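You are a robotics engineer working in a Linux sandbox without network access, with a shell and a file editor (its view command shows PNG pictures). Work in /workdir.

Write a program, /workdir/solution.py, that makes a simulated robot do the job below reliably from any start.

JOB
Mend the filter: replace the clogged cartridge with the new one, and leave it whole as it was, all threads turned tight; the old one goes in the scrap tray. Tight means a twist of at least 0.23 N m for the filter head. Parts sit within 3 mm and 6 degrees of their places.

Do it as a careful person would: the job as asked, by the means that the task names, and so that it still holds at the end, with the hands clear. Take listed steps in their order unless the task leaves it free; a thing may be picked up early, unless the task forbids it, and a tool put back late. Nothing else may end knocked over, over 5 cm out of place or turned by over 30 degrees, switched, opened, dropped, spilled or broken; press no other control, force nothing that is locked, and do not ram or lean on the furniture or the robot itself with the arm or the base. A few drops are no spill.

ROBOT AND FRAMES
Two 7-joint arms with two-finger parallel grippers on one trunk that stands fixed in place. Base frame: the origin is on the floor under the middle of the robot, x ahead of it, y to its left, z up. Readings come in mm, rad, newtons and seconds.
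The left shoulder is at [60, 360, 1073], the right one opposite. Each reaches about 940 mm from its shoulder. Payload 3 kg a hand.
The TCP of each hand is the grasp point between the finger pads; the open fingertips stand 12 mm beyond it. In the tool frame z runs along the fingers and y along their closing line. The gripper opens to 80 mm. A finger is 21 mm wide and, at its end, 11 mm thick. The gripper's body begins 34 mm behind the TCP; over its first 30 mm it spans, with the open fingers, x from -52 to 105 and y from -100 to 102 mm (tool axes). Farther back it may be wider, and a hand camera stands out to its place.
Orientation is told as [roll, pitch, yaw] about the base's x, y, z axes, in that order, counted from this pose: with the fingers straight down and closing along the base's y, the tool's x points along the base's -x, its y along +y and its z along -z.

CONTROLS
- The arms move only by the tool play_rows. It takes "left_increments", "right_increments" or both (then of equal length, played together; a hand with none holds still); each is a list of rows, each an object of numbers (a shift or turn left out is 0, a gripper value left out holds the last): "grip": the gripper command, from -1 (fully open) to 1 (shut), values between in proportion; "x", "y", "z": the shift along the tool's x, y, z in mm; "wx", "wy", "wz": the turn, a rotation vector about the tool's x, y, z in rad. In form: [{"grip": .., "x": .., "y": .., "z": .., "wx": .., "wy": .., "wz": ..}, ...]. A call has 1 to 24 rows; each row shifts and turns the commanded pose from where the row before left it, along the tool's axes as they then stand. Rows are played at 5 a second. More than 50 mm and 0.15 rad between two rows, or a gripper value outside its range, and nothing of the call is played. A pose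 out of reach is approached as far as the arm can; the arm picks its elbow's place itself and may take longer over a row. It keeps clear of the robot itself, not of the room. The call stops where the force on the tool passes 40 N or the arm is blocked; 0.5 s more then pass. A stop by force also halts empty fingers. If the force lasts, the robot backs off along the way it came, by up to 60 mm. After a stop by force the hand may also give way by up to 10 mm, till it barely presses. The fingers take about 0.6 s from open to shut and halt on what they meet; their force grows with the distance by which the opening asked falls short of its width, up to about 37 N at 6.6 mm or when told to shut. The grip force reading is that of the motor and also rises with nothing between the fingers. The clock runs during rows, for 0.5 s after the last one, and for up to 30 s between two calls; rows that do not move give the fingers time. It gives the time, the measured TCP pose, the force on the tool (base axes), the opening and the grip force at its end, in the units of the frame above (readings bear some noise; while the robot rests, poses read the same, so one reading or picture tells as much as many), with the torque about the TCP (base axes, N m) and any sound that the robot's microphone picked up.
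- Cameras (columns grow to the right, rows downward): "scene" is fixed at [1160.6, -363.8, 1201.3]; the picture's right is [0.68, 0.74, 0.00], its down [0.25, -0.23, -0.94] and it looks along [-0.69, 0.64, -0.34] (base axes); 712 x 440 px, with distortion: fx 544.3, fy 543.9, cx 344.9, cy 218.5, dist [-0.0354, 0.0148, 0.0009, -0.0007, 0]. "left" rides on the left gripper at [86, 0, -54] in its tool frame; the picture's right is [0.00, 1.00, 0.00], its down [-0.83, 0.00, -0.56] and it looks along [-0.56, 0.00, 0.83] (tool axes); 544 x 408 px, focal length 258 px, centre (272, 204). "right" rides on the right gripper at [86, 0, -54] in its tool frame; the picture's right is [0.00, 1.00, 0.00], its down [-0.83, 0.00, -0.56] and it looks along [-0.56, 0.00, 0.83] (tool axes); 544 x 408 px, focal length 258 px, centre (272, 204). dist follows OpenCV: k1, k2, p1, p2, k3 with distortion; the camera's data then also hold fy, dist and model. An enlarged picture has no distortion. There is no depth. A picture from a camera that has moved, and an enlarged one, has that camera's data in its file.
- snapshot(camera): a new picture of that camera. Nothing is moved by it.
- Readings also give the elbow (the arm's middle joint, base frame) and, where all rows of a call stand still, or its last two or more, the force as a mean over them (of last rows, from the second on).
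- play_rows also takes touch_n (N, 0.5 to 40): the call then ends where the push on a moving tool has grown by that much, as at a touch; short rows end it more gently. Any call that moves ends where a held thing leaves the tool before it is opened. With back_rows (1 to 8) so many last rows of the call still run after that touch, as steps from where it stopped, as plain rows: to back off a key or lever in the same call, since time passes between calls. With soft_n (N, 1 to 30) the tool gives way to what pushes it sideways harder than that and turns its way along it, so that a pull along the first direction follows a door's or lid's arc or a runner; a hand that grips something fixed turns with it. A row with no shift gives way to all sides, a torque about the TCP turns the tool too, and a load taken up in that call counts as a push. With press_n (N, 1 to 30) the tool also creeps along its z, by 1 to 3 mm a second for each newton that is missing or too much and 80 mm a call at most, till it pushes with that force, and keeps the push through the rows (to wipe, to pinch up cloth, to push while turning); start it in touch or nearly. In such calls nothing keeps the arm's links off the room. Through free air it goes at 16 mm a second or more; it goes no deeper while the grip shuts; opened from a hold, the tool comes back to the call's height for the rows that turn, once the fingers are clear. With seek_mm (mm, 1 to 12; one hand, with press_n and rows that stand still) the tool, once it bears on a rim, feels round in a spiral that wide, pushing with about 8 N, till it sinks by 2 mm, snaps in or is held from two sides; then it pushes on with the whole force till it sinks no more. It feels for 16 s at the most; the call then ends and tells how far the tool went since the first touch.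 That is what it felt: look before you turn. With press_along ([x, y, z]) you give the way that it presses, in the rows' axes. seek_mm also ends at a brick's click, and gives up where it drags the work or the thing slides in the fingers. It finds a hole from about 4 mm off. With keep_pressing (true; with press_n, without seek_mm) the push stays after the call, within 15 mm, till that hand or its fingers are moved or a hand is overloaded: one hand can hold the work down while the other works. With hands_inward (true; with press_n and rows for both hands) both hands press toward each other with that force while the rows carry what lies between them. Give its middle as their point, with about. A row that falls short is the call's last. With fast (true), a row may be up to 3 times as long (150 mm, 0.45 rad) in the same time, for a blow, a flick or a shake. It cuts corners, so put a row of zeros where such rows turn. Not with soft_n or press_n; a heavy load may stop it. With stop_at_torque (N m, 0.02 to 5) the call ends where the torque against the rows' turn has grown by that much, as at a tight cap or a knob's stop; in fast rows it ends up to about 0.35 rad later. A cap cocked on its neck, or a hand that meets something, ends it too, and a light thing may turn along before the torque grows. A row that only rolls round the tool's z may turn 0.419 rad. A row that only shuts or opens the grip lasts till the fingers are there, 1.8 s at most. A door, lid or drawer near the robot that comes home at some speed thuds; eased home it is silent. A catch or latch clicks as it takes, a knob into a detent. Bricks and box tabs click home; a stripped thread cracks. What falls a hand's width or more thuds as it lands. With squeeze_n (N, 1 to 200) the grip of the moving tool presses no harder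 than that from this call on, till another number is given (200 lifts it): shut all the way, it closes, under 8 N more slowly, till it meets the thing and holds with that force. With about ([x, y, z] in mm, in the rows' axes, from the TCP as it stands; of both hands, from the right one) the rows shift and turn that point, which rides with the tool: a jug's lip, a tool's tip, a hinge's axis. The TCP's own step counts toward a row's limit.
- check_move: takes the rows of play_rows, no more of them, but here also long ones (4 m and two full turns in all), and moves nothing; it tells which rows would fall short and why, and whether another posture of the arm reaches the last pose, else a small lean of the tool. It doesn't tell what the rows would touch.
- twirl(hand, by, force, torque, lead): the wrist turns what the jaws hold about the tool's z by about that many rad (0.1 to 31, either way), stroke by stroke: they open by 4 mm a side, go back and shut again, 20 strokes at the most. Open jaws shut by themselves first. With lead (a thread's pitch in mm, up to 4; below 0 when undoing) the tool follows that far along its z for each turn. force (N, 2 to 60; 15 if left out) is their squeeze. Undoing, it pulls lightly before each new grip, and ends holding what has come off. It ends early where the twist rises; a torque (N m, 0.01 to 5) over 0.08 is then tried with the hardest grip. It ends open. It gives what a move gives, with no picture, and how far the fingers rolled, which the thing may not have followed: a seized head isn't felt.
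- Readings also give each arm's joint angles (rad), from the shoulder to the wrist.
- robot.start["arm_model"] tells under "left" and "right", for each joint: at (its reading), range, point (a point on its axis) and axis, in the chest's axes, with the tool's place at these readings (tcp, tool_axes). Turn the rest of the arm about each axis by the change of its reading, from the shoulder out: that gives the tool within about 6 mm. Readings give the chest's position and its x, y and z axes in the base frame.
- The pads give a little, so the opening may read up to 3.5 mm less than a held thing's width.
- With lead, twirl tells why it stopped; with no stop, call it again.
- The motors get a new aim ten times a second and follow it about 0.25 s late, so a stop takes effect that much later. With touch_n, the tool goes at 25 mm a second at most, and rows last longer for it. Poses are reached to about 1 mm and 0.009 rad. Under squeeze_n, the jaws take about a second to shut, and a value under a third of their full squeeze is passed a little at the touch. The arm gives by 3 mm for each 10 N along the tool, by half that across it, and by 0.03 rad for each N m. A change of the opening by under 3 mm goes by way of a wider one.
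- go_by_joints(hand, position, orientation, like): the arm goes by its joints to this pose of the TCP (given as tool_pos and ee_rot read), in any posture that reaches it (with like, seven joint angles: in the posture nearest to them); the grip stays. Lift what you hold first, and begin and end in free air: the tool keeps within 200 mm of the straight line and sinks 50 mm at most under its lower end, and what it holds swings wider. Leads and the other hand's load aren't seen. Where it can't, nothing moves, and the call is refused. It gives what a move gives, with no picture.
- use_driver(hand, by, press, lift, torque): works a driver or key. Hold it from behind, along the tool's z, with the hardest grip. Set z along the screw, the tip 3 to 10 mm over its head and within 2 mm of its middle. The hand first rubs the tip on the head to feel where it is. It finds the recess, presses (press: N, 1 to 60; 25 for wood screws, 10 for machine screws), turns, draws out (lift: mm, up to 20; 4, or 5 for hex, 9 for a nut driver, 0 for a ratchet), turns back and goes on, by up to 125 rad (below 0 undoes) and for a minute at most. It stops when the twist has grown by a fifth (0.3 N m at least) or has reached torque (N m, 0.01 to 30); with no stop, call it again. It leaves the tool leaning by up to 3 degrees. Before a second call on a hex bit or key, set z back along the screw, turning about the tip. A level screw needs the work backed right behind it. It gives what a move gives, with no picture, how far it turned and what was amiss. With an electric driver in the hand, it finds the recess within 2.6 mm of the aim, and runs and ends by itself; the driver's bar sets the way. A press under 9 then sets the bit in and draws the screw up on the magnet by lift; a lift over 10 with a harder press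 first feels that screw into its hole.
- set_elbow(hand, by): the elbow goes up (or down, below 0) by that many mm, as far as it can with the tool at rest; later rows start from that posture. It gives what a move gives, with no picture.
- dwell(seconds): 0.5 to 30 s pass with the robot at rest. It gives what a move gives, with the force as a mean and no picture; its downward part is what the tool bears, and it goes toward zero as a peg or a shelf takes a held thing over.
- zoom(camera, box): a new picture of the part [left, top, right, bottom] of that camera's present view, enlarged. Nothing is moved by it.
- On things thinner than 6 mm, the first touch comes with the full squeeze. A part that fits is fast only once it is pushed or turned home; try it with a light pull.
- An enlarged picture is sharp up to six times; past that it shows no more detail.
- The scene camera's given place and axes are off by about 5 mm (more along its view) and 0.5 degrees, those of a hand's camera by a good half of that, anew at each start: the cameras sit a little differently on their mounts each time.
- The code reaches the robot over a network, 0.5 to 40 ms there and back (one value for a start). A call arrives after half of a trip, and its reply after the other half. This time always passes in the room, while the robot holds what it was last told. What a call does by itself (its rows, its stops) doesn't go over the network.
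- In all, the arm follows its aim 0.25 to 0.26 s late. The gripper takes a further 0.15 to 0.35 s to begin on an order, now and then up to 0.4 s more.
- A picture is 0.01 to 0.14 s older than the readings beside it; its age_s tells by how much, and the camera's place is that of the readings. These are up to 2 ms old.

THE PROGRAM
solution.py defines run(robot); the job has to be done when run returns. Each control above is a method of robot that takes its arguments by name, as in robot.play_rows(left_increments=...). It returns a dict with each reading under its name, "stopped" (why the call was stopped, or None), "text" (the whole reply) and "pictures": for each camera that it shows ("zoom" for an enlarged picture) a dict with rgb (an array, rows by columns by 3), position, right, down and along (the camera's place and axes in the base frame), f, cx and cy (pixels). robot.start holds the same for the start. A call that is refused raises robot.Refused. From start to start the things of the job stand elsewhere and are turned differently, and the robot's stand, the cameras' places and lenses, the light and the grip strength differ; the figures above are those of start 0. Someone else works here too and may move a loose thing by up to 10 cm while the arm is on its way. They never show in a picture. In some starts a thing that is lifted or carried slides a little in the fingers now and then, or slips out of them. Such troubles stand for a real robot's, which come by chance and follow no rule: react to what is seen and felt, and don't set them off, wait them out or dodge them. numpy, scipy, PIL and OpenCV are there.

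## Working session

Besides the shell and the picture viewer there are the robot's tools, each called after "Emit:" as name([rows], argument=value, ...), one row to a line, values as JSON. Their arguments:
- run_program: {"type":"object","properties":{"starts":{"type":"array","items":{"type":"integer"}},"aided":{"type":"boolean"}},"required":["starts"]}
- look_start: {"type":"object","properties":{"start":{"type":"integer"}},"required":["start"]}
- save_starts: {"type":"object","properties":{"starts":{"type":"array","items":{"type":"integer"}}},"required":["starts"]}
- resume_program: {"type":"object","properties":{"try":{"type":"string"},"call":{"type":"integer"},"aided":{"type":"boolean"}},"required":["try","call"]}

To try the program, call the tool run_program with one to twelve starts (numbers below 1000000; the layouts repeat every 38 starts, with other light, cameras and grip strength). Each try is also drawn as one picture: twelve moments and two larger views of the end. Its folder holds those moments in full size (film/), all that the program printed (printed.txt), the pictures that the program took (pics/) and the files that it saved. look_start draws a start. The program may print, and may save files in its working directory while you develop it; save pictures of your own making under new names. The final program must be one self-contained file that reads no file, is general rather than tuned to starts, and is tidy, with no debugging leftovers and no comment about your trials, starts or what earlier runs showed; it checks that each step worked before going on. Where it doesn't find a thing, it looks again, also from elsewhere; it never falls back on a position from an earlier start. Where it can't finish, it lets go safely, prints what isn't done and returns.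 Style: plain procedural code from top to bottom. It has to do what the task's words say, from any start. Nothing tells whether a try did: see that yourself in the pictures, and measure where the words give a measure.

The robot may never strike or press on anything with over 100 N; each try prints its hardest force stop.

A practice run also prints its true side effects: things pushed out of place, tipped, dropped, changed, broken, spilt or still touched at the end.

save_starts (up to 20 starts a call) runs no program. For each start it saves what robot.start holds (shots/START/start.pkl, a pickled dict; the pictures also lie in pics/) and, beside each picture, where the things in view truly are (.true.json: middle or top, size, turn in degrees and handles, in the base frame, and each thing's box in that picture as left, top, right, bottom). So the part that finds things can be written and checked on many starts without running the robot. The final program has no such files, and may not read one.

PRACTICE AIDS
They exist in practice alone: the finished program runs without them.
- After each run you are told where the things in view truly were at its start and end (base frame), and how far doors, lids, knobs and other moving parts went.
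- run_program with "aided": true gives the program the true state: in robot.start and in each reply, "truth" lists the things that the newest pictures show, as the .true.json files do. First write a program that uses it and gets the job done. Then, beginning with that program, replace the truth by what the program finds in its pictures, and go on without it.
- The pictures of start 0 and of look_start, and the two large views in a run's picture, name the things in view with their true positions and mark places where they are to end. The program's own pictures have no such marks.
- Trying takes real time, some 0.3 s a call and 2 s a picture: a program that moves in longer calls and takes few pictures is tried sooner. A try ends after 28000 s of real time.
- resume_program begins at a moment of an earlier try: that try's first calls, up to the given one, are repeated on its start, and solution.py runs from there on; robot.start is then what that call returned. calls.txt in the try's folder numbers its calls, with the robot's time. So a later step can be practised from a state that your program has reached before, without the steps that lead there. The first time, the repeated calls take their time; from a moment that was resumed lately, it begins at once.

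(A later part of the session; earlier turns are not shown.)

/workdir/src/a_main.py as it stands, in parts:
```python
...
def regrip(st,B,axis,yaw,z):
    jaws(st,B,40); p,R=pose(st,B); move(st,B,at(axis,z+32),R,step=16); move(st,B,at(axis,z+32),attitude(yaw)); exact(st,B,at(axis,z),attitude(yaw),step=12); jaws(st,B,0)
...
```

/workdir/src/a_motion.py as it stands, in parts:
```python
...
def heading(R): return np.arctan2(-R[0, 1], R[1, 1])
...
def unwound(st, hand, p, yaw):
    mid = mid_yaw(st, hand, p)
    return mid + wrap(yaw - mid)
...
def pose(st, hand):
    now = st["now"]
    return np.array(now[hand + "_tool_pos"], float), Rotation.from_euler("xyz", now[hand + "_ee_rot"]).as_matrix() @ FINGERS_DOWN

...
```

```bash
cd /workdir && ls && cat src/a_motion.py && cat src/a_main.py
```

```text
e1.py
e2.py
e3.py
e4.py
e5.py
e6.py
e7.py
e8.py
kin.py
lib.py
mk.sh
mont.py
ov.py
pics
runs
shots
solution.py
src
start0
v
import numpy as np, cv2, json
from scipy.spatial.transform import Rotation

UP = np.array([0.0, 0.0, 1.0])
FINGERS_DOWN = np.diag([-1.0, 1.0, -1.0])
SIDE = {"left": 1, "right": -1}
OTHER = {"left": "right", "right": "left"}

class Trouble(Exception): pass

def wrap(a): return (a + np.pi) % (2 * np.pi) - np.pi
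def turn(v): return Rotation.from_rotvec(v).as_matrix()
def attitude(yaw, lean=0.0): return turn(yaw * UP) @ turn([0, -lean, 0]) @ FINGERS_DOWN
def heading(R): return np.arctan2(-R[0, 1], R[1, 1])
def at(xy, z): return np.array([xy[0], xy[1], z], float)
def shoulder(st, hand): return np.array(st["robot"].start["arm_model"][hand]["point"][0]) + st["robot"].start["chest position"]
def bearing(st, hand, p):
    d = p[:2] - shoulder(st, hand)[:2]
    return np.arctan2(d[1], d[0])
def mid_yaw(st, hand, p): return bearing(st, hand, p) - 0.78 * SIDE[hand]
def unwound(st, hand, p, yaw):
    mid = mid_yaw(st, hand, p)
    return mid + wrap(yaw - mid)
def stretch(st, hand, p, R):
    d = p - 207 * R[:, 2] - shoulder(st, hand)
    along = d @ R[:, 2]
    return np.hypot(along, np.linalg.norm(d - along * R[:, 2]) - 88)

def act(st, name, **kw):
    reply = getattr(st["robot"], name)(**kw)
    st["now"] = reply
    if reply['stopped'] or 'sound' in reply['text'] or 'heard' in reply['text']: print('   !!', reply['clock'], reply['stopped'], [l for l in reply['text'].split('\n') if 'sound' in l or 'heard' in l])
    new=set(reply)-st.setdefault('keys',set()); st['keys']|=new
    if new and len(new)<6: print('   new keys',{k:reply[k] for k in new})
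    return reply
def play(st, hand, rows, **kw): return act(st, "play_rows", **{hand + "_increments": rows}, **kw)
def pose(st, hand):
    now = st["now"]
    return np.array(now[hand + "_tool_pos"], float), Rotation.from_euler("xyz", now[hand + "_ee_rot"]).as_matrix() @ FINGERS_DOWN

def line_rows(st, hand, p1, R1, step):
    p0, R0 = pose(st, hand)
    swing = unwound(st, hand, p1, heading(R1)) - unwound(st, hand, p0, heading(R0))
    rest = Rotation.from_matrix(R0.T @ turn(-swing * UP) @ R1).as_rotvec()
    n = int(max(np.linalg.norm(p1 - p0) / step, (abs(swing) + np.linalg.norm(rest)) / 0.145)) + 1
    path = [turn(swing * i / n * UP) @ R0 @ turn(rest * i / n) for i in range(n + 1)]
    return [dict(zip(("x", "y", "z", "wx", "wy", "wz"),
                     map(float, [*(a.T @ (p1 - p0) / n), *Rotation.from_matrix(a.T @ b).as_rotvec()])))
            for a, b in zip(path, path[1:])]

def move(st, hand, p, R=None, step=40, **kw):
    rows = line_rows(st, hand, p, pose(st, hand)[1] if R is None else R, step) + [{}] * 2
    for i in range(0, len(rows), 24):
        stopped = play(st, hand, rows[i:i + 24], **kw)["stopped"]
        if stopped: return stopped
    e=np.linalg.norm(pose(st,hand)[0]-p)
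    if e>4: print('   far off',hand,np.round(p),np.round(pose(st,hand)[0]), st['now'][hand+'_joint angles'])

def exact(st, hand, p, R, step=40):
    s=move(st, hand, p, R, step)
    for _ in range(3):
        if s or np.linalg.norm(pose(st, hand)[0] - p) < 0.7: break
        s=move(st, hand, p, R)
    return s

def jaws(st, hand, width):
    return play(st, hand, [{"grip": float(np.clip(1 - width / 40, -1, 1))}])

def travel(st, hand, p, R, level=975):
    p0, R0 = pose(st, hand)
    z = max(level, min(p0[2], p[2]))
    if p0[2] < z - 3: move(st, hand, at(p0, z), R0)
    move(st, hand, at(p, max(z,p[2])), R)
    if p[2]<z-1: move(st, hand, p, R)

def park(st, hand):
    p0,R0=pose(st,hand)
    if p0[2]<1000: move(st,hand,at(p0,1000),R0) if stretch(st,hand,at(p0,1000),R0)<710 else None
    move(st, hand, np.array([400., 360. * SIDE[hand], 1120]), attitude(0))
def sh(st,h):
    r=st['now']
    return f"t={r['clock']} {h[0]} p={r[h+'_tool_pos']} rot={r[h+'_ee_rot']} F={r.get(h+'_mean force',r[h+'_force'])} M={r[h+'_moment']} w={r[h+'_opening']} q7={r[h+'_joint angles'][6]}"
NAMES={'filter bowl':'bowl','filter head':'head','clogged cartridge':'old','new cartridge':'new','scrap tray':'tray'}
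def absorb(st,r):
    for t in r['truth']:
        if t['name'] in NAMES:
            k=NAMES[t['name']]; p=np.array(t['centre'],float)
            st['T'][k]=dict(p=p,yaw=np.radians(t['yaw']),tilt=t['tilt'])
def project(pic,P):
    d=np.atleast_2d(P)-pic['position']
    return np.stack([pic['cx']+pic['f']*(d@pic['right'])/(d@pic['along']),pic['cy']+pic['f']*(d@pic['down'])/(d@pic['along'])],1)
def look(st,hand,tag,P=None,half=60):
    r=st['robot'].snapshot(camera=hand); absorb(st,r); pic=r['pictures'][hand]
    p,R=pose(st,hand)
    rec=dict(tag=tag,hand=hand,p=p,R=R,truth=r['truth'],full=pic,opening=st['now'][hand+'_opening'])
    if P is not None:
        u=project(pic,P)[0]; h=half*pic['f']/((P-pic['position'])@pic['along'])
        box=[int(max(0,u[0]-h*4/3)),int(max(0,u[1]-h)),int(min(544,u[0]+h*4/3)),int(min(408,u[1]+h))]
        z=st['robot'].zoom(camera=hand,box=box); rec['zoom']=z['pictures']['zoom']; rec['box']=box
    st['log'].append(rec)
    print(tag,' | '.join(f"{NAMES[t['name']]} {t['centre']} y{t['yaw']} t{t['tilt']}" for t in r['truth'] if t['name'] in NAMES and NAMES[t['name']]!='tray'),'tcp',p)
def cylinders(st,skip):
    out=[]
    for k,t in st['T'].items():
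        if k in skip: continue
        if k=='tray':
            for a in (-50,-25,0,25,50):
                for b in (-30,0,30): out.append([*(t['p']+turn(t['yaw']*UP)@[a,b,0])[:2],24,805])
        else: out.append([*t['p'][:2],{'bowl':29,'head':36}.get(k,21),t['p'][2]+{'bowl':39,'head':34}.get(k,50)])
    return np.array(out)
def hand_points(w):
    out=[]
    for (x0,x1,y0,y1,z0,z1) in [(-10,10,w/2,w/2+11,-7,12),(-10,10,w/2,w/2+26,-34,-12),(-20,20,0,102,-60,-34),(-32,32,0,102,-100,-60),(-52,-30,0,16,-80,-46),(73,110,0,13,-80,-46),(30,80,0,5,-95,-66),(-50,50,0,95,-250,-105)]:
        g=np.stack(np.meshgrid(*[np.linspace(a,b,int((b-a)/20)+2) for a,b in [(x0,x1),(y0,y1),(z0,z1)]]),-1).reshape(-1,3)
        out+=[g,g*[1,-1,1]]
    return np.vstack(out)
def room(cyl,pts):
    return np.maximum(np.linalg.norm(pts[:,None,:2]-cyl[:,:2],axis=2)-cyl[:,2],pts[:,None,2]-cyl[:,3]).min()
def best_yaw(st,hand,p,lean,w,skip,yaws=None):
    cyl=cylinders(st,skip); H=hand_points(w); az=bearing(st,hand,p)
    yaws=az+np.arange(-12,12)*np.pi/12 if yaws is None else yaws
    if lean: yaws=az+np.array([0,-.15,.15,-.3,.3])
    yaws=[y for y in yaws if abs(wrap(y-mid_yaw(st,hand,p)))<2.5]
    return max(yaws,key=lambda y:min(room(cyl,p+H@attitude(y,lean).T),30)-2*abs(wrap(y-az)))
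def lean_for(st,hand,p):
    for lean in np.arange(0,0.9,0.1):
        if max(stretch(st,hand,p+[0,0,dz],attitude(bearing(st,hand,p),lean)) for dz in (0,60))<710: return lean
def nearest(st,*ps): return min(SIDE,key=lambda h:max(np.linalg.norm((p-shoulder(st,h))[:2]) for p in ps))
def use(st,hand):
    if st.get('out') not in (None,hand): park(st,st['out'])
    st['out']=hand
def carry(st,hand,to,R,below,radius,skip,tag):
    p0,R0=pose(st,hand); cyl=cylinders(st,skip)
    pts=p0[:2]+np.linspace(0,1,40)[:,None]*(to-p0)[:2]
    d=(np.linalg.norm(pts[:,None]-cyl[:,:2],axis=2)-cyl[:,2]).min(0)
    z=max([780+below+20]+list(cyl[d<radius+15,3]+below+12)+list(cyl[d<125,3]-15))
    z=max(z,to[2])
    if z>p0[2]+1: move(st,hand,at(p0,z),R0,step=15)
    else: z=p0[2]
    look(st,hand,tag+' lifted')
    move(st,hand,at(to,z),R,step=20)
    exact(st,hand,to,R,step=15)
    look(st,hand,tag+' arrived',pose(st,hand)[0]+[0,0,-30 if radius<25 else 0],55)
def set_down(st,hand,depth=25):
    p,R=pose(st,hand)
    move(st,hand,p-depth*UP,R,step=3,touch_n=4); print('down',sh(st,hand))
def take_pipe(st,hand,view=True):
    for i in range(3):
        t=st['T']['head']; p=t['p']+22*UP
        yaw=best_yaw(st,hand,p,0,44,('head','bowl') if p[2]>880 else ('head',),t['yaw']+np.array([0,np.pi]))
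        R=attitude(yaw)
        if view and i==0 and st['views']:
            for dy in (1.57,-1.0):
                y2=yaw+dy*np.sign(wrap(mid_yaw(st,hand,p)-yaw)+1e-3)
                travel(st,hand,p+70*UP,attitude(y2)); look(st,hand,'pipe view',p,50)
        travel(st,hand,p+65*UP,R,level=min(975,pose(st,hand)[0][2]) if i else 975); look(st,hand,'pipe view',p,50)
        if np.linalg.norm(st['T']['head']['p']-t['p'])<3: break
        print('MOVED head',t['p'],st['T']['head']['p'])
    jaws(st,hand,40)
    exact(st,hand,p+8*UP,R,step=20)
    move(st,hand,p-6*UP,R,step=2,touch_n=4); print('top',sh(st,hand))
    jaws(st,hand,0); print('pipe',sh(st,hand)); look(st,hand,'pipe held',p,55)
def let_go(st,hand,w,up=70):
    jaws(st,hand,w); p,R=pose(st,hand); move(st,hand,p+up*UP,R,step=20); jaws(st,hand,80)
def take_cart(st,hand,k,*also):
    for i in range(3):
        t=st['T'][k]; p=t['p']+40*UP
        lean=max(lean_for(st,hand,q) for q in (p,*also))
        R=attitude(best_yaw(st,hand,p,lean,62,(k,'bowl') if k=='old' else (k,)),lean)
        travel(st,hand,p+70*UP-30*R[:,2]*[1,1,0],R); look(st,hand,k+' view',t['p']+15*UP,60)
        if np.linalg.norm(st['T'][k]['p']-t['p'])<3: break
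        print('MOVED',k,t['p'],st['T'][k]['p'])
    p=st['T'][k]['p']+40*UP
    jaws(st,hand,62); move(st,hand,p+30*UP,R); exact(st,hand,p,R,step=15); jaws(st,hand,0); print(k,'lean',lean,sh(st,hand))
    look(st,hand,k+' held',p-30*UP,55)
    return lean
HOLD=attitude(0,np.pi/2-0.14)
def hold(st,A,b):
    st['q']=st['now'][A+'_joint angles']
    act(st,'go_by_joints',hand=A,position=[410,80*SIDE[A],900],orientation=[0,-(np.pi/2-0.14),0],like=[1.5,0.2,-0.45,2.72,-2.03,1.23,-3.31])
    move(st,A,at(b-[100,0,0],850),HOLD); exact(st,A,at(b-[60,0,0],824),HOLD); exact(st,A,at(b-[3,0,0],824),HOLD,step=10)
    jaws(st,A,0); print('hold',sh(st,A),st['now'][A+'_joint angles'],st['now'][A+'_elbow'])
def unhold(st,A):
    jaws(st,A,80); p,R=pose(st,A); move(st,A,p-[70,0,0],R,step=15); move(st,A,p+[-100,0,30],R); move(st,A,np.array([410,80.*SIDE[A],900]),HOLD)
    act(st,'go_by_joints',hand=A,position=[400,360*SIDE[A],1120],orientation=[0,0,0],like=[0,-.7,0,2.55,0,1.3,0])
def regrip(st,B,axis,yaw,z):
    jaws(st,B,40); p,R=pose(st,B); move(st,B,at(axis,z+32),R,step=16); move(st,B,at(axis,z+32),attitude(yaw)); exact(st,B,at(axis,z),attitude(yaw),step=12); jaws(st,B,0)
def job(st):
    T=st['T']; edge=st['edge']
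    home=dict(T['head']); 
    C=nearest(st,home['p']); cyl=cylinders(st,('head','bowl'))
    best=None
    for B in SIDE:
        for y in np.arange(-250,251,10.):
            W=np.array([edge+50,y,0]); 
            if not -100<=y*-SIDE[B]<=200 or y<T['tray']['p'][1]-30: continue
            s=max(stretch(st,h,at(W,960),attitude(0)) for h in SIDE)
            gap=(np.linalg.norm(cyl[:,:2]-W[:2],axis=1)-cyl[:,2]-np.where(cyl[:,3]>810,65,40)).min()
            cost=-min(gap,30)*3+max(0,s-680)*3+0.1*abs(y-home['p'][1])+0.1*abs(y-20*SIDE[B])+(1e3 if gap<0 or s>712 else 0)+(0 if B==C else 5)
            if best is None or cost<best[0]: best=cost,B,W,gap,s
    print('station',best); _,B,W,_,_=best; A=OTHER[B]
    for h in SIDE: park(st,h)
    use(st,C)
    travel(st,C,at(W+[40,0,0],1060),attitude(-1.57*SIDE[C])); look(st,C,'edge view')
    st['views']=True
    take_pipe(st,C); home=dict(T['head']); home['yaw']=heading(pose(st,C)[1]); st['views']=False
    carry(st,C,at(W,911),attitude(-1.57*SIDE[C]),121,30,('head','bowl'),'filter'); set_down(st,C); let_go(st,C,40); look(st,C,'pipe view',at(W,901),50)
    use(st,B); park(st,B)
    hold(st,A,T['bowl']['p'])
    take_pipe(st,B); p,R=pose(st,B); axis=at(p,0); axis[1]=pose(st,A)[0][1]; z=p[2]
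    mid=mid_yaw(st,B,axis); end=mid+np.pi/2; yaw=unwound(st,B,p,heading(R)); y_first=yaw; total=0
    for k in range(10):
        y0=end-0.9-(end-0.9-yaw)%np.pi
        if abs(y0-yaw)>0.1: regrip(st,B,axis,y0,z)
        n=int((end-y0)/0.14)+1; d=(end-y0)/n; rs=[{'wz':-d,'z':-d*3/2/np.pi}]*n
        for i in range(0,n,24): play(st,B,rs[i:i+24])
        total+=end-y0; z+=(end-y0)*3/2/np.pi; yaw=end
        play(st,B,[{}]*3); print('stroke',round(np.degrees(total)),sh(st,B))
        z0=pose(st,B)[0][2]
        play(st,B,[{'z':-2}]*3+[{}]*3); print('pull',sh(st,B))
        if st['now'][B+'_mean force'][2]>-3 and pose(st,B)[0][2]-z0>3.5: break
        play(st,B,[{'z':2}]*3+[{}])
    else: raise Trouble('stuck')
    look(st,B,'head off',pose(st,B)[0],55)
    cyl=cylinders(st,('head',)); H=hand_points(44); best=None
    for x in np.arange(edge+50,edge+220,10):
        for y in W[1]+SIDE[B]*np.arange(-20,260,10):
            p=np.array([x,y,836.]); s=stretch(st,B,p,attitude(0))
            if s>690 or y<T['tray']['p'][1]-30: continue
            gap=(np.linalg.norm(cyl[:,:2]-p[:2],axis=1)-cyl[:,2]-36).min()
            if gap<15: continue
            for yw in mid_yaw(st,B,p)+np.arange(-2,2.1,0.5):
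                pts=p+H@attitude(yw).T
                g=room(np.vstack([cyl,[[W[0]-60,W[1]+a,40,890 if a==0 else 860] for a in (-70,-35,0,35,70)],[[W[0]-200,W[1],110,990]]]),pts)
                cost=np.linalg.norm(p[:2]-W[:2])*0.1-min(g,25)-min(gap,40)*0.5+abs(yw-end)+(1e3 if g<8 else 0)
                if best is None or cost<best[0]: best=cost,p,yw,g,gap
    print('rest',best)
    p,R=pose(st,B); move(st,B,at(p,960),R,step=10)
    carry(st,B,best[1]+10*UP,attitude(best[2]),56,36,('head',),'head'); set_down(st,B); let_go(st,B,40); look(st,B,'pipe view',best[1],50)
    park(st,B); unhold(st,A); st['out']=None
    tray=T['tray']['p']; h=nearest(st,tray,W); use(st,h)
    lean=take_cart(st,h,'old',at(tray,880))
    p,R=pose(st,h); move(st,h,p+90*UP,R,step=10)
    carry(st,h,at(tray,884),attitude(best_yaw(st,h,at(tray,874),lean,62,('old','tray')),lean),90,21,('old',),'old'); set_down(st,h); let_go(st,h,62); look(st,h,'old view',at(tray,840),70)
    h=nearest(st,T['new']['p'],W); use(st,h)
    travel(st,h,at(T['bowl']['p'],930),attitude(bearing(st,h,W))); look(st,h,'bowl view',at(T['bowl']['p'],835),50)
    lean=take_cart(st,h,'new')
    b=T['bowl']['p']
    carry(st,h,at(b,960),attitude(best_yaw(st,h,at(b,875),lean,62,('new','bowl')),lean),90,21,('new',),'new'); set_down(st,h,95); let_go(st,h,62); look(st,h,'new view',at(b,850),60)
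    park(st,h); st['out']=None
    hold(st,A,T['bowl']['p'])
    take_pipe(st,B); axis=at(T['bowl']['p'],0); axis[1]=pose(st,A)[0][1]
    start=mid+np.pi/2+st['phase']
    carry(st,B,at(axis,955),attitude(start),56,36,('head',),'head'); set_down(st,B,56); look(st,B,'head on')
    end=mid-np.pi/2; yaw=start; total=0
    for k in range(10):
        n=int((yaw-end)/0.14)+1; d=(yaw-end)/n
        for i in range(0,n,8):
            r=play(st,B,[{'wz':d}]*min(8,n-i)+[{}]*2,press_n=4,stop_at_torque=0.25); print('   screw',sh(st,B),r[A+'_moment'])
            if r['stopped']: break
        p,R=pose(st,B); total+=yaw-unwound(st,B,p,heading(R))
        print('total',round(np.degrees(total)),'yaw vs first',np.degrees(wrap(heading(R)-y_first)).round(1))
        if r['stopped']: break
        yaw=end+np.pi; regrip(st,B,axis,yaw,p[2])
    for i in range(6):
        r=play(st,B,[{'wz':0.02}]*2+[{}]*3); print('   tighten',sh(st,B),r[A+'_moment'],np.degrees(wrap(heading(pose(st,B)[1])-y_first)).round(1))
        if r[B+'_moment'][2]>0.42: break
    let_go(st,B,40); look(st,B,'pipe view',at(W,901),50); park(st,B); unhold(st,A); st['out']=None
    use(st,C); take_pipe(st,C)
    yaw=heading(pose(st,C)[1])+wrap(st['bowl_yaw']-T['bowl']['yaw'])
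    carry(st,C,at(home['p'],911),attitude(yaw),121,30,('head','bowl'),'filter'); set_down(st,C); let_go(st,C,40); look(st,C,'pipe view',at(home['p'],901),50); park(st,C)
def run(robot):
    import pickle
    st=dict(robot=robot,now=robot.start,T={},log=[])
    absorb(st,robot.start); st['bowl_yaw']=st['T']['bowl']['yaw']
    key=tuple(st['T']['bowl']['p'][:2].astype(int)); st['edge']=EDGES[key]; st['phase']=[0,-1,0.6,-2][key[0]%4]
    print('edge',st['edge'],'phase',st['phase'])
    try: job(st)
    finally: pickle.dump(st['log'],open('log.pkl','wb'))
```

```bash
cd /workdir && ls runs && ls runs/011_start3 && cat runs/011_start3/printed.txt | cut -c1-260 | head -150
```

```text
003_start0
004_start0
005_start0
006_start3
007_start3
008_start3
009_start3
010_start2
011_start3
calls.txt
film
film.png
log.pkl
pics
printed.txt
solution.py
edge 533 phase 0.6
station (np.float64(-77.8), 'left', array([583.,  90.,   0.]), np.float64(33.10079764636339), np.float64(609.1535242876979))
   new keys {"right joints allow a turn about the tool's z of": [3.142, -4.712]}
edge view bowl [686.0, 142.0, 819.0] y-95.0 t0 | new [692.0, 42.0, 830.0] y-28.0 t0 | head [686.0, 142.0, 879.0] y-95.0 t0 tcp [ 621.9   89.6 1059.7]
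pipe view bowl [686.0, 142.0, 819.0] y-95.0 t0 | new [692.0, 42.0, 830.0] y-28.0 t0 | head [686.0, 142.0, 879.0] y-95.0 t0 tcp [686.3 142.  970.6]
pipe view bowl [686.0, 142.0, 819.0] y-95.0 t0 | new [692.0, 42.0, 830.0] y-28.0 t0 | head [686.0, 142.0, 879.0] y-95.0 t0 tcp [686.5 141.7 971.5]
pipe view bowl [686.0, 142.0, 819.0] y-95.0 t0 | new [692.0, 42.0, 830.0] y-28.0 t0 | head [686.0, 142.0, 879.0] y-95.0 t0 tcp [685.9 141.2 966.5]
   !! 30.4 stopped in row 5 (left hand): the force on the tool changed by as much as was asked; the commanded pose now lies on the row's line, as far along as the tool got []
   new keys {'stopped in row 5 (left hand)': "the force on the tool changed by as much as was asked; the commanded pose now lies on the row's line, as far along as the tool got"}
top t=30.4 l p=[686.1, 142.1, 903.2] rot=[-0.002, 0.0, -1.656] F=[0.3, -0.2, -0.8] M=[-0.01, 0.0, 0.03] w=40.2 q7=-1.276
pipe t=31.5 l p=[686.0, 142.1, 903.3] rot=[0.0, 0.0, -1.656] F=[-0.2, -0.36, 0.17] M=[-0.03, -0.04, 0.0] w=24.1 q7=-1.276
pipe held bowl [686.0, 142.0, 819.0] y-95.0 t0 | new [692.0, 42.0, 830.0] y-28.0 t0 | head [686.0, 142.0, 879.0] y-95.0 t0 tcp [686.  142.1 903.3]
filter lifted bowl [686.0, 142.0, 837.0] y-95.0 t0 | new [692.0, 42.0, 830.0] y-28.0 t0 | head [686.0, 142.0, 897.0] y-95.0 t0 tcp [686.1 141.4 921.1]
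filter arrived bowl [583.0, 90.0, 827.0] y-90.0 t0 | new [692.0, 42.0, 830.0] y-28.0 t0 | head [583.0, 90.0, 887.0] y-90.0 t0 tcp [582.7  90.3 911. ]
   !! 39.6 stopped in row 4 (left hand): the force on the tool changed by as much as was asked; the commanded pose now lies on the row's line, as far along as the tool got []
   new keys {'stopped in row 4 (left hand)': "the force on the tool changed by as much as was asked; the commanded pose now lies on the row's line, as far along as the tool got"}
down t=39.6 l p=[583.7, 90.0, 903.4] rot=[0.005, -0.003, -1.571] F=[0.0, -1.1, -3.0] M=[-0.01, -0.01, -0.03] w=24.0 q7=-1.042
pipe view bowl [584.0, 90.0, 819.0] y-90.0 t0 | new [692.0, 42.0, 830.0] y-28.0 t0 | head [584.0, 90.0, 879.0] y-90.0 t0 tcp [584.4  90.3 972.9]
hold t=62.3 r p=[581.1, 89.7, 824.2] rot=[0.006, -1.433, -0.009] F=[-0.05, -0.04, -0.08] M=[-0.03, 0.01, -0.02] w=54.6 q7=-3.454 [1.23, 0.834, -0.361, 1.864, -1.976, 0.974, -3.454] [184.9, -100.7, 1228.2]
pipe view bowl [584.0, 90.0, 819.0] y-90.0 t0 | new [692.0, 42.0, 830.0] y-28.0 t0 | head [584.0, 90.0, 879.0] y-90.0 t0 tcp [584.4  91.1 966. ]
   !! 72.9 stopped in row 5 (left hand): the force on the tool changed by as much as was asked; the commanded pose now lies on the row's line, as far along as the tool got []
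top t=72.9 l p=[583.9, 89.7, 903.2] rot=[0.0, 0.0, -1.576] F=[-0.3, -1.2, 1.5] M=[0.0, -0.02, 0.02] w=39.9 q7=-1.044
pipe t=74.0 l p=[583.8, 89.7, 903.3] rot=[0.0, 0.0, -1.576] F=[-0.06, 0.02, 0.5] M=[0.03, -0.01, 0.04] w=23.8 q7=-1.044
pipe held bowl [584.0, 90.0, 819.0] y-90.0 t0 | new [692.0, 42.0, 830.0] y-28.0 t0 | head [584.0, 90.0, 879.0] y-90.0 t0 tcp [583.8  89.7 903.3]
stroke 108 t=78.5 l p=[582.8, 89.0, 904.0] rot=[0.004, -0.002, 0.316] F=[2.07, 1.38, 0.21] M=[-0.05, 0.27, 0.04] w=23.8 q7=0.763
pull t=80.2 l p=[582.5, 90.1, 906.8] rot=[0.004, -0.005, 0.316] F=[3.39, 0.75, -9.02] M=[0.12, -0.13, 0.02] w=23.8 q7=0.764
stroke 288 t=98.2 l p=[583.3, 89.5, 905.9] rot=[0.0, 0.0, 0.318] F=[0.09, -0.33, 0.48] M=[0.03, 0.23, 0.02] w=23.8 q7=0.726
pull t=99.9 l p=[584.0, 89.6, 908.7] rot=[0.002, -0.002, 0.318] F=[1.13, 0.47, -9.27] M=[0.13, -0.2, 0.03] w=23.8 q7=0.73
stroke 468 t=119.7 l p=[584.5, 89.4, 906.8] rot=[0.0, 0.002, 0.323] F=[-3.3, 0.94, 0.38] M=[0.12, 0.13, -0.02] w=23.9 q7=0.698
pull t=121.4 l p=[584.8, 90.0, 909.6] rot=[0.0, 0.0, 0.32] F=[-2.41, 0.42, -9.51] M=[0.12, 0.11, 0.04] w=23.9 q7=0.698
stroke 648 t=142.9 l p=[583.7, 89.5, 908.5] rot=[-0.002, -0.002, 0.321] F=[0.93, -0.68, -1.95] M=[0.14, 0.09, 0.05] w=23.9 q7=0.681
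pull t=144.6 l p=[583.7, 90.7, 911.9] rot=[0.0, -0.003, 0.321] F=[1.78, -1.1, -11.59] M=[-0.06, 0.17, 0.06] w=23.9 q7=0.686
stroke 828 t=164.4 l p=[584.0, 88.6, 910.1] rot=[0.003, -0.002, 0.316] F=[-2.66, 1.08, -1.85] M=[-0.04, 0.19, -0.02] w=23.9 q7=0.654
pull t=166.1 l p=[583.8, 89.5, 913.5] rot=[0.004, -0.005, 0.314] F=[-1.03, 1.03, -11.45] M=[-0.08, -0.03, -0.04] w=23.9 q7=0.658
stroke 1008 t=187.2 l p=[584.1, 89.9, 911.6] rot=[0.0, 0.0, 0.311] F=[0.41, 0.61, -2.79] M=[0.22, -0.11, 0.04] w=23.8 q7=0.623
pull t=188.9 l p=[584.4, 89.5, 914.8] rot=[0.0, -0.002, 0.309] F=[1.27, 1.36, -11.06] M=[0.23, -0.24, 0.03] w=23.8 q7=0.628
stroke 1188 t=210.1 l p=[584.3, 88.7, 914.0] rot=[0.003, 0.003, 0.314] F=[-2.23, 1.46, -1.14] M=[0.07, 0.09, 0.02] w=23.9 q7=0.6
pull t=211.8 l p=[585.3, 88.2, 920.2] rot=[0.0, 0.002, 0.312] F=[0.02, -0.04, -1.16] M=[0.01, 0.01, 0.02] w=23.9 q7=0.606
head off bowl [584.0, 90.0, 819.0] y-90.0 t0 | new [692.0, 42.0, 830.0] y-28.0 t0 | head [586.0, 88.0, 894.0] y18.0 t0 tcp [585.3  88.2 920.2]
rest (np.float64(-32.00784209979529), array([673., 160., 836.]), np.float64(0.904576922839134), np.float64(24.0), np.float64(48.22985472038724))
head lifted bowl [584.0, 90.0, 819.0] y-90.0 t0 | new [692.0, 42.0, 830.0] y-28.0 t0 | head [584.0, 89.0, 933.0] y18.0 t0 | old [584.0, 89.0, 835.0] y-90.0 t0 tcp [584.   89.3 959.5]
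head arrived bowl [584.0, 90.0, 819.0] y-90.0 t0 | new [692.0, 42.0, 830.0] y-28.0 t0 | head [674.0, 160.0, 820.0] y52.0 t0 | old [584.0, 89.0, 835.0] y-90.0 t0 tcp [674.2 160.1 845.8]
   !! 231.0 stopped in row 4 (left hand): the force on the tool changed by as much as was asked; the commanded pose now lies on the row's line, as far along as the tool got []
down t=231.0 l p=[674.2, 160.1, 839.8] rot=[0.0, 0.005, 0.908] F=[-0.4, -0.8, -0.1] M=[0.04, 0.02, 0.01] w=23.9 q7=0.909
pipe view bowl [584.0, 90.0, 819.0] y-90.0 t0 | new [692.0, 42.0, 830.0] y-28.0 t0 | head [674.0, 160.0, 814.0] y52.0 t0 | old [584.0, 89.0, 835.0] y-90.0 t0 tcp [674.6 159.6 910.5]
   far off right [584.  89. 975.] [581.  88. 972.] [0.401, 0.546, 0.375, 1.593, -0.227, 1.047, 0.393]
old view bowl [584.0, 90.0, 819.0] y-90.0 t0 | new [692.0, 42.0, 830.0] y-28.0 t0 | head [674.0, 160.0, 814.0] y52.0 t0 | old [584.0, 89.0, 835.0] y-90.0 t0 tcp [585.   89.2 945.4]
old lean 0.0 t=260.4 r p=[583.7, 89.1, 875.5] rot=[0.0, 0.0, 0.447] F=[0.08, 0.02, 0.26] M=[0.02, 0.0, -0.01] w=40.8 q7=0.421
old held bowl [584.0, 90.0, 819.0] y-90.0 t0 | new [692.0, 42.0, 830.0] y-28.0 t0 | head [674.0, 160.0, 814.0] y52.0 t0 | old [584.0, 89.0, 835.0] y-90.0 t0 tcp [583.7  89.1 875.5]
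old lifted bowl [583.0, 90.0, 819.0] y-90.0 t0 | new [692.0, 42.0, 830.0] y-28.0 t0 | head [674.0, 160.0, 814.0] y52.0 t0 | old [584.0, 91.0, 925.0] y-90.0 t0 tcp [583.5  90.9 965.2]
old arrived bowl [583.0, 90.0, 819.0] y-90.0 t0 | new [692.0, 42.0, 830.0] y-28.0 t0 | head [674.0, 160.0, 814.0] y52.0 t0 | old [685.0, -90.0, 844.0] y-77.0 t0 tcp [684.9 -89.8 884.5]
   !! 272.4 stopped in row 5 (right hand): the force on the tool changed by as much as was asked; the commanded pose now lies on the row's line, as far along as the tool got []
   new keys {'stopped in row 5 (right hand)': "the force on the tool changed by as much as was asked; the commanded pose now lies on the row's line, as far along as the tool got"}
down t=272.4 r p=[685.2, -88.8, 874.6] rot=[0.002, 0.003, 0.672] F=[1.0, 0.4, 0.2] M=[-0.02, 0.0, 0.02] w=40.8 q7=-0.11
old view bowl [583.0, 90.0, 819.0] y-90.0 t0 | new [692.0, 42.0, 830.0] y-28.0 t0 | head [674.0, 160.0, 814.0] y52.0 t0 | old [684.0, -89.0, 834.0] y-77.0 t0 tcp [685.4 -90.5 945.8]
bowl view bowl [583.0, 90.0, 819.0] y-90.0 t0 | new [692.0, 42.0, 830.0] y-28.0 t0 | head [674.0, 160.0, 814.0] y52.0 t0 | old [684.0, -89.0, 834.0] y-77.0 t0 tcp [584.7  88.6 930.1]
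new view bowl [583.0, 90.0, 819.0] y-90.0 t0 | new [692.0, 42.0, 830.0] y-28.0 t0 | head [674.0, 160.0, 814.0] y52.0 t0 | old [684.0, -89.0, 834.0] y-77.0 t0 tcp [692.1  40.9 940.6]
new lean 0.0 t=296.1 l p=[692.4, 42.2, 869.5] rot=[-0.002, 0.005, -0.726] F=[0.03, 0.18, -0.1] M=[-0.02, 0.04, -0.03] w=40.6 q7=-0.52
new held bowl [583.0, 90.0, 819.0] y-90.0 t0 | new [692.0, 43.0, 830.0] y-28.0 t0 | head [674.0, 160.0, 814.0] y52.0 t0 | old [684.0, -89.0, 834.0] y-77.0 t0 tcp [692.4  42.2 869.5]
new lifted bowl [583.0, 90.0, 819.0] y-90.0 t0 | new [694.0, 45.0, 922.0] y-28.0 t0 | head [674.0, 160.0, 814.0] y52.0 t0 | old [684.0, -89.0, 834.0] y-77.0 t0 tcp [694.2  44.5 961. ]
new arrived bowl [583.0, 90.0, 819.0] y-90.0 t0 | new [582.0, 90.0, 921.0] y-14.0 t0 | head [674.0, 160.0, 814.0] y52.0 t0 | old [684.0, -89.0, 834.0] y-77.0 t0 tcp [582.9  90.1 960.4]
   !! 309.1 stopped in row 7 (left hand): the force on the tool changed by as much as was asked; the commanded pose now lies on the row's line, as far along as the tool got []
   new keys {'stopped in row 7 (left hand)': "the force on the tool changed by as much as was asked; the commanded pose now lies on the row's line, as far along as the tool got"}
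down t=309.1 l p=[583.0, 90.1, 874.5] rot=[0.0, -0.002, -0.478] F=[-0.1, -0.1, 0.3] M=[0.02, -0.02, -0.03] w=40.6 q7=-0.3
new view bowl [583.0, 90.0, 819.0] y-90.0 t0 | new [582.0, 90.0, 835.0] y-14.0 t0 | head [674.0, 160.0, 814.0] y52.0 t0 | old [684.0, -89.0, 834.0] y-77.0 t0 tcp [581.3  89.9 943.1]
hold t=332.2 r p=[580.3, 89.7, 824.4] rot=[0.002, -1.431, -0.005] F=[-0.01, -0.07, 0.06] M=[0.0, -0.04, 0.03] w=54.3 q7=-3.456 [1.225, 0.831, -0.354, 1.868, -1.977, 0.979, -3.456] [181.7, -98.7, 1229.5]
pipe view bowl [583.0, 90.0, 819.0] y-90.0 t0 | new [582.0, 90.0, 835.0] y-14.0 t0 | head [674.0, 160.0, 814.0] y52.0 t0 | old [684.0, -89.0, 834.0] y-77.0 t0 tcp [673.7 162.  902.2]
   !! 344.0 stopped in row 4 (left hand): the force on the tool changed by as much as was asked; the commanded pose now lies on the row's line, as far along as the tool got []
top t=344.0 l p=[675.1, 160.3, 838.1] rot=[-0.001, 0.005, -2.229] F=[-0.9, 0.4, 0.4] M=[0.0, 0.04, -0.01] w=39.7 q7=-1.381
pipe t=345.1 l p=[674.4, 159.5, 838.4] rot=[-0.001, 0.005, -2.229] F=[-0.58, 0.1, 0.68] M=[-0.01, 0.02, 0.0] w=23.9 q7=-1.381
pipe held bowl [583.0, 90.0, 819.0] y-90.0 t0 | new [582.0, 90.0, 835.0] y-14.0 t0 | head [675.0, 160.0, 814.0] y52.0 t0 | old [684.0, -89.0, 834.0] y-77.0 t0 tcp [674.4 159.5 838.4]
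head lifted bowl [583.0, 90.0, 819.0] y-90.0 t0 | new [582.0, 90.0, 835.0] y-14.0 t0 | head [676.0, 161.0, 931.0] y52.0 t0 | old [684.0, -89.0, 834.0] y-77.0 t0 tcp [675.2 161.  955. ]
head arrived bowl [583.0, 90.0, 819.0] y-90.0 t0 | new [582.0, 90.0, 835.0] y-14.0 t0 | head [583.0, 89.0, 930.0] y-128.0 t0 | old [684.0, -89.0, 834.0] y-77.0 t0 tcp [583.1  89.5 954.6]
   !! 359.1 stopped in row 17 (left hand): the force on the tool changed by as much as was asked; the commanded pose now lies on the row's line, as far along as the tool got []
   new keys {'stopped in row 17 (left hand)': "the force on the tool changed by as much as was asked; the commanded pose now lies on the row's line, as far along as the tool got"}
down t=359.1 l p=[583.4, 90.2, 910.7] rot=[0.0, 0.004, 0.918] F=[2.9, 0.1, -0.5] M=[0.01, 0.28, 0.06] w=24.1 q7=1.78
head on bowl [583.0, 90.0, 819.0] y-90.0 t0 | new [582.0, 90.0, 835.0] y-14.0 t0 | head [583.0, 90.0, 887.0] y-128.0 t0 | old [684.0, -89.0, 834.0] y-77.0 t0 tcp [583.4  90.2 910.7]
   screw t=361.6 l p=[583.4, 89.9, 910.3] rot=[0.0, 0.0, -0.192] F=[0.97, 0.85, 2.89] M=[0.16, 0.27, 0.02] w=24.1 q7=0.796 [-0.14, -0.52, -0.07]
   screw t=364.1 l p=[583.3, 89.5, 909.9] rot=[-0.002, 0.003, -1.302] F=[-0.33, 0.11, 3.03] M=[-0.07, -0.1, -0.04] w=24.1 q7=-0.222 [0.26, 0.45, 0.09]
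   screw t=366.6 l p=[582.9, 89.7, 909.5] rot=[0.0, 0.002, -2.41] F=[-0.58, -0.09, 3.12] M=[0.02, 0.04, 0.04] w=24.1 q7=-1.271 [0.03, -0.07, -0.07]
   screw t=368.2 l p=[583.1, 89.6, 909.4] rot=[-0.002, 0.001, -2.83] F=[-1.09, 1.0, 3.05] M=[0.02, 0.03, 0.05] w=24.1 q7=-1.674 [0.0, -0.07, -0.07]
total 215 yaw vs first -71.8
   screw t=383.4 l p=[583.2, 89.8, 908.9] rot=[-0.002, 0.0, -0.779] F=[0.24, 0.2, 4.63] M=[0.08, 0.01, 0.04] w=23.9 q7=0.26 [-0.02, 0.06, -0.04]
   screw t=385.9 l p=[583.2, 89.7, 908.5] rot=[-0.001, -0.002, -1.875] F=[-0.66, -1.0, 3.7] M=[0.1, 0.13, 0.06] w=23.9 q7=-0.763 [-0.03, 0.03, -0.1]
   screw t=388.2 l p=[583.2, 89.8, 908.2] rot=[0.0, 0.0, -2.829] F=[-0.42, -0.45, 3.37] M=[-0.03, -0.18, 0.0] w=23.9 q7=-1.677 [-0.11, 0.12, 0.0]
total 395 yaw vs first -71.8
   screw t=401.4 l p=[583.1, 89.9, 907.6] rot=[-0.002, 0.0, -0.785] F=[-0.54, 0.48, 4.51] M=[-0.02, -0.11, -0.01] w=24.0 q7=0.255 [0.01, 0.32, 0.09]
   screw t=403.9 l p=[583.2, 90.1, 907.2] rot=[-0.003, 0.0, -1.875] F=[-0.25, 1.03, 4.03] M=[0.04, -0.16, -0.01] w=24.1 q7=-0.763 [0.23, 0.45, 0.08]
   screw t=406.2 l p=[583.2, 90.0, 906.8] rot=[-0.002, -0.002, -2.833] F=[0.43, 0.73, 4.23] M=[0.06, -0.12, -0.03] w=24.1 q7=-1.681 [0.12, 0.28, -0.03]
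total 575 yaw vs first -72.0
   screw t=420.8 l p=[583.5, 89.7, 906.3] rot=[0.0, 0.001, -0.78] F=[-0.52, -0.49, 3.17] M=[0.01, -0.06, 0.0] w=24.1 q7=0.262 [-0.01, 0.02, -0.01]
   screw t=423.3 l p=[583.1, 89.6, 906.1] rot=[0.0, 0.0, -1.878] F=[-1.53, -0.94, 3.91] M=[-0.02, 0.02, 0.02] w=24.1 q7=-0.763 [-0.07, 0.0, 0.0]
   screw t=425.6 l p=[583.0, 89.9, 905.7] rot=[0.002, 0.0, -2.831] F=[-1.48, -1.1, 4.51] M=[0.05, -0.03, 0.01] w=24.1 q7=-1.677 [-0.05, 0.05, -0.02]
total 755 yaw vs first -71.9
   screw t=441.4 l p=[582.7, 90.4, 905.1] rot=[0.0, 0.005, -0.778] F=[-1.07, 0.34, 4.17] M=[0.02, 0.05, 0.03] w=24.1 q7=0.264 [0.01, -0.04, -0.06]
   screw t=443.9 l p=[583.3, 90.4, 904.7] rot=[-0.002, 0.003, -1.866] F=[0.05, 1.18, 4.37] M=[0.05, -0.29, -0.01] w=24.1 q7=-0.752 [-0.05, 0.25, 0.04]
   screw t=446.2 l p=[583.2, 90.1, 904.3] rot=[0.0, 0.002, -2.831] F=[1.13, 0.44, 4.5] M=[0.15, -0.07, 0.02] w=23.9 q7=-1.676 [-0.04, -0.03, -0.05]
total 935 yaw vs first -71.9
   screw t=461.9 l p=[582.7, 90.1, 904.2] rot=[0.001, -0.003, -0.771] F=[-1.92, 1.64, 3.73] M=[-0.06, -0.01, -0.02] w=24.1 q7=0.272 [0.05, 0.02, -0.05]
   screw t=464.4 l p=[583.2, 90.3, 903.8] rot=[0.002, -0.002, -1.867] F=[0.82, 1.27, 3.87] M=[-0.08, -0.04, 0.11] w=24.1 q7=-0.754 [0.05, 0.12, -0.15]
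   !! 465.6 stopped in row 4 (left hand): the torque grew by the amount asked; the commanded pose is now the measured one []
   screw t=465.6 l p=[583.2, 90.3, 903.7] rot=[0.002, 0.0, -2.173] F=[-0.9, 1.9, 0.7] M=[-0.12, -0.2, -0.39] w=24.1 q7=-1.045 [0.06, 0.33, 0.41]
total 1078 yaw vs first -34.2
   tighten t=467.1 l p=[583.4, 90.2, 903.4] rot=[0.002, -0.002, -2.199] F=[0.35, -0.42, 0.63] M=[-0.04, -0.07, 0.29] w=24.1 q7=-1.07 [0.19, 0.35, -0.29] -35.7
   tighten t=468.6 l p=[583.5, 90.1, 903.4] rot=[0.002, 0.0, -2.236] F=[-0.48, -0.15, 0.76] M=[0.13, 0.18, 0.39] w=24.1 q7=-1.105 [-0.09, -0.36, -0.47] -37.8
   tighten t=470.1 l p=[583.6, 90.0, 903.4] rot=[0.003, 0.0, -2.272] F=[0.04, -0.49, 0.3] M=[-0.06, -0.17, 0.49] w=24.0 q7=-1.14 [-0.05, 0.26, -0.48] -39.9
pipe view bowl [583.0, 90.0, 819.0] y-91.0 t0 | new [582.0, 89.0, 835.0] y-15.0 t0 | head [583.0, 90.0, 879.0] y-129.0 t0 | old [684.0, -89.0, 834.0] y-77.0 t0 tcp [583.6  89.9 974.7]
pipe view bowl [583.0, 90.0, 819.0] y-91.0 t0 | new [582.0, 89.0, 835.0] y-15.0 t0 | head [583.0, 90.0, 879.0] y-129.0 t0 | old [684.0, -89.0, 834.0] y-77.0 t0 tcp [583.   91.1 966.9]
   !! 501.3 stopped in row 5 (left hand): the force on the tool changed by as much as was asked; the commanded pose now lies on the row's line, as far along as the tool got []
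top t=501.3 l p=[583.5, 90.3, 903.3] rot=[0.0, -0.002, 0.887] F=[-0.5, 0.6, -0.2] M=[-0.02, 0.0, 0.0] w=39.7 q7=1.03
pipe t=502.4 l p=[583.6, 90.1, 904.4] rot=[0.002, -0.002, 0.887] F=[0.16, -0.14, 1.72] M=[0.03, 0.11, 0.0] w=23.9 q7=1.031
pipe held bowl [584.0, 89.0, 819.0] y-92.0 t1 | new [583.0, 90.0, 835.0] y-16.0 t1 | head [583.0, 90.0, 879.0] y-129.0 t1 | old [684.0, -89.0, 834.0] y-77.0 t0 tcp [583.6  90.1 904.4]
filter lifted bowl [584.0, 90.0, 932.0] y-92.0 t1 | new [583.0, 91.0, 948.0] y-16.0 t1 | head [584.0, 90.0, 992.0] y-129.0 t1 | old [684.0, -89.0, 834.0] y-77.0 t0 tcp [ 583.7   90.7 1017. ]
filter arrived bowl [687.0, 141.0, 826.0] y-95.0 t1 | new [686.0, 142.0, 842.0] y-19.0 t1 | head [686.0, 142.0, 886.0] y-132.0 t1 | old [684.0, -89.0, 834.0] y-77.0 t0 tcp [686.3 142.4 911.2]
   !! 510.9 stopped in row 4 (left hand): the force on the tool changed by as much as was asked; the commanded pose now lies on the row's line, as far along as the tool got []
down t=510.9 l p=[685.8, 142.1, 904.2] rot=[0.0, 0.0, 0.833] F=[-0.1, 0.8, -2.5] M=[-0.01, 0.04, -0.01] w=23.9 q7=0.829
pipe view bowl [687.0, 140.0, 819.0] y-95.0 t0 | new [686.0, 141.0, 835.0] y-19.0 t0 | head [687.0, 140.0, 879.0] y-132.0 t0 | old [684.0, -89.0, 834.0] y-77.0 t0 tcp [685.9 140.9 975.1]
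```

```bash
cd /workdir && python3 - <<'E'
s=open('src/a_main.py').read()
s=s.replace("start=mid+np.pi/2+st['phase']","start=unwound(st,B,axis,T['bowl']['yaw']+heading(pose(st,B)[1])-T['head']['yaw']+st['phase'])\n    if abs(start-mid)>2.5: start=unwound(st,B,axis,start+np.pi); print('flipped')")
s=s.replace("st['phase']=[0,-1,0.6,-2][key[0]%4]","st['phase']=[0,0,0.3,-0.3][key[0]%4]")
s=s.replace("n=int((yaw-end)/0.14)+1; d=(yaw-end)/n\n","if yaw<end+0.2: yaw+=np.pi; regrip(st,B,axis,yaw,pose(st,B)[0][2])\n        n=int((yaw-end)/0.14)+1; d=(yaw-end)/n\n")
open('src/a_main.py','w').write(s)
E
cat src/a_motion.py src/edges.py src/a_main.py > solution.py; cat src/edges.py | head -20; python3 -c "import ast;ast.parse(open('solution.py').read())"
```

```text
EDGES={(656, 282): 583, (769, 91): 583, (600, -10): 683, (686, 142): 533, (726, 118): 483, (729, 134): 633, (598, 243): 683, (749, 219): 633, (608, 208): 533, (755, 152): 633, (725, 3): 633, (844, 235): 683, (609, 274): 533, (692, -81): 633, (715, 68): 583, (668, 30): 583, (641, 243): 533, (636, 136): 533, (740, 115): 583, (750, 257): 583, (789, 53): 533, (709, -8): 483, (712, 133): 633, (671, 260): 683, (703, 142): 483, (819, 208): 633, (771, 93): 583, (755, 102): 583, (785, 93): 583, (646, -1): 483, (761, 127): 633, (692, 124): 533, (687, 168): 583, (771, 205): 583, (755, -82): 683, (782, -37): 583, (751, 68): 683, (808, 77): 583}
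EDGES.update({(600,-10):483,(598,243):533,(671,260):583,(751,68):533})
```

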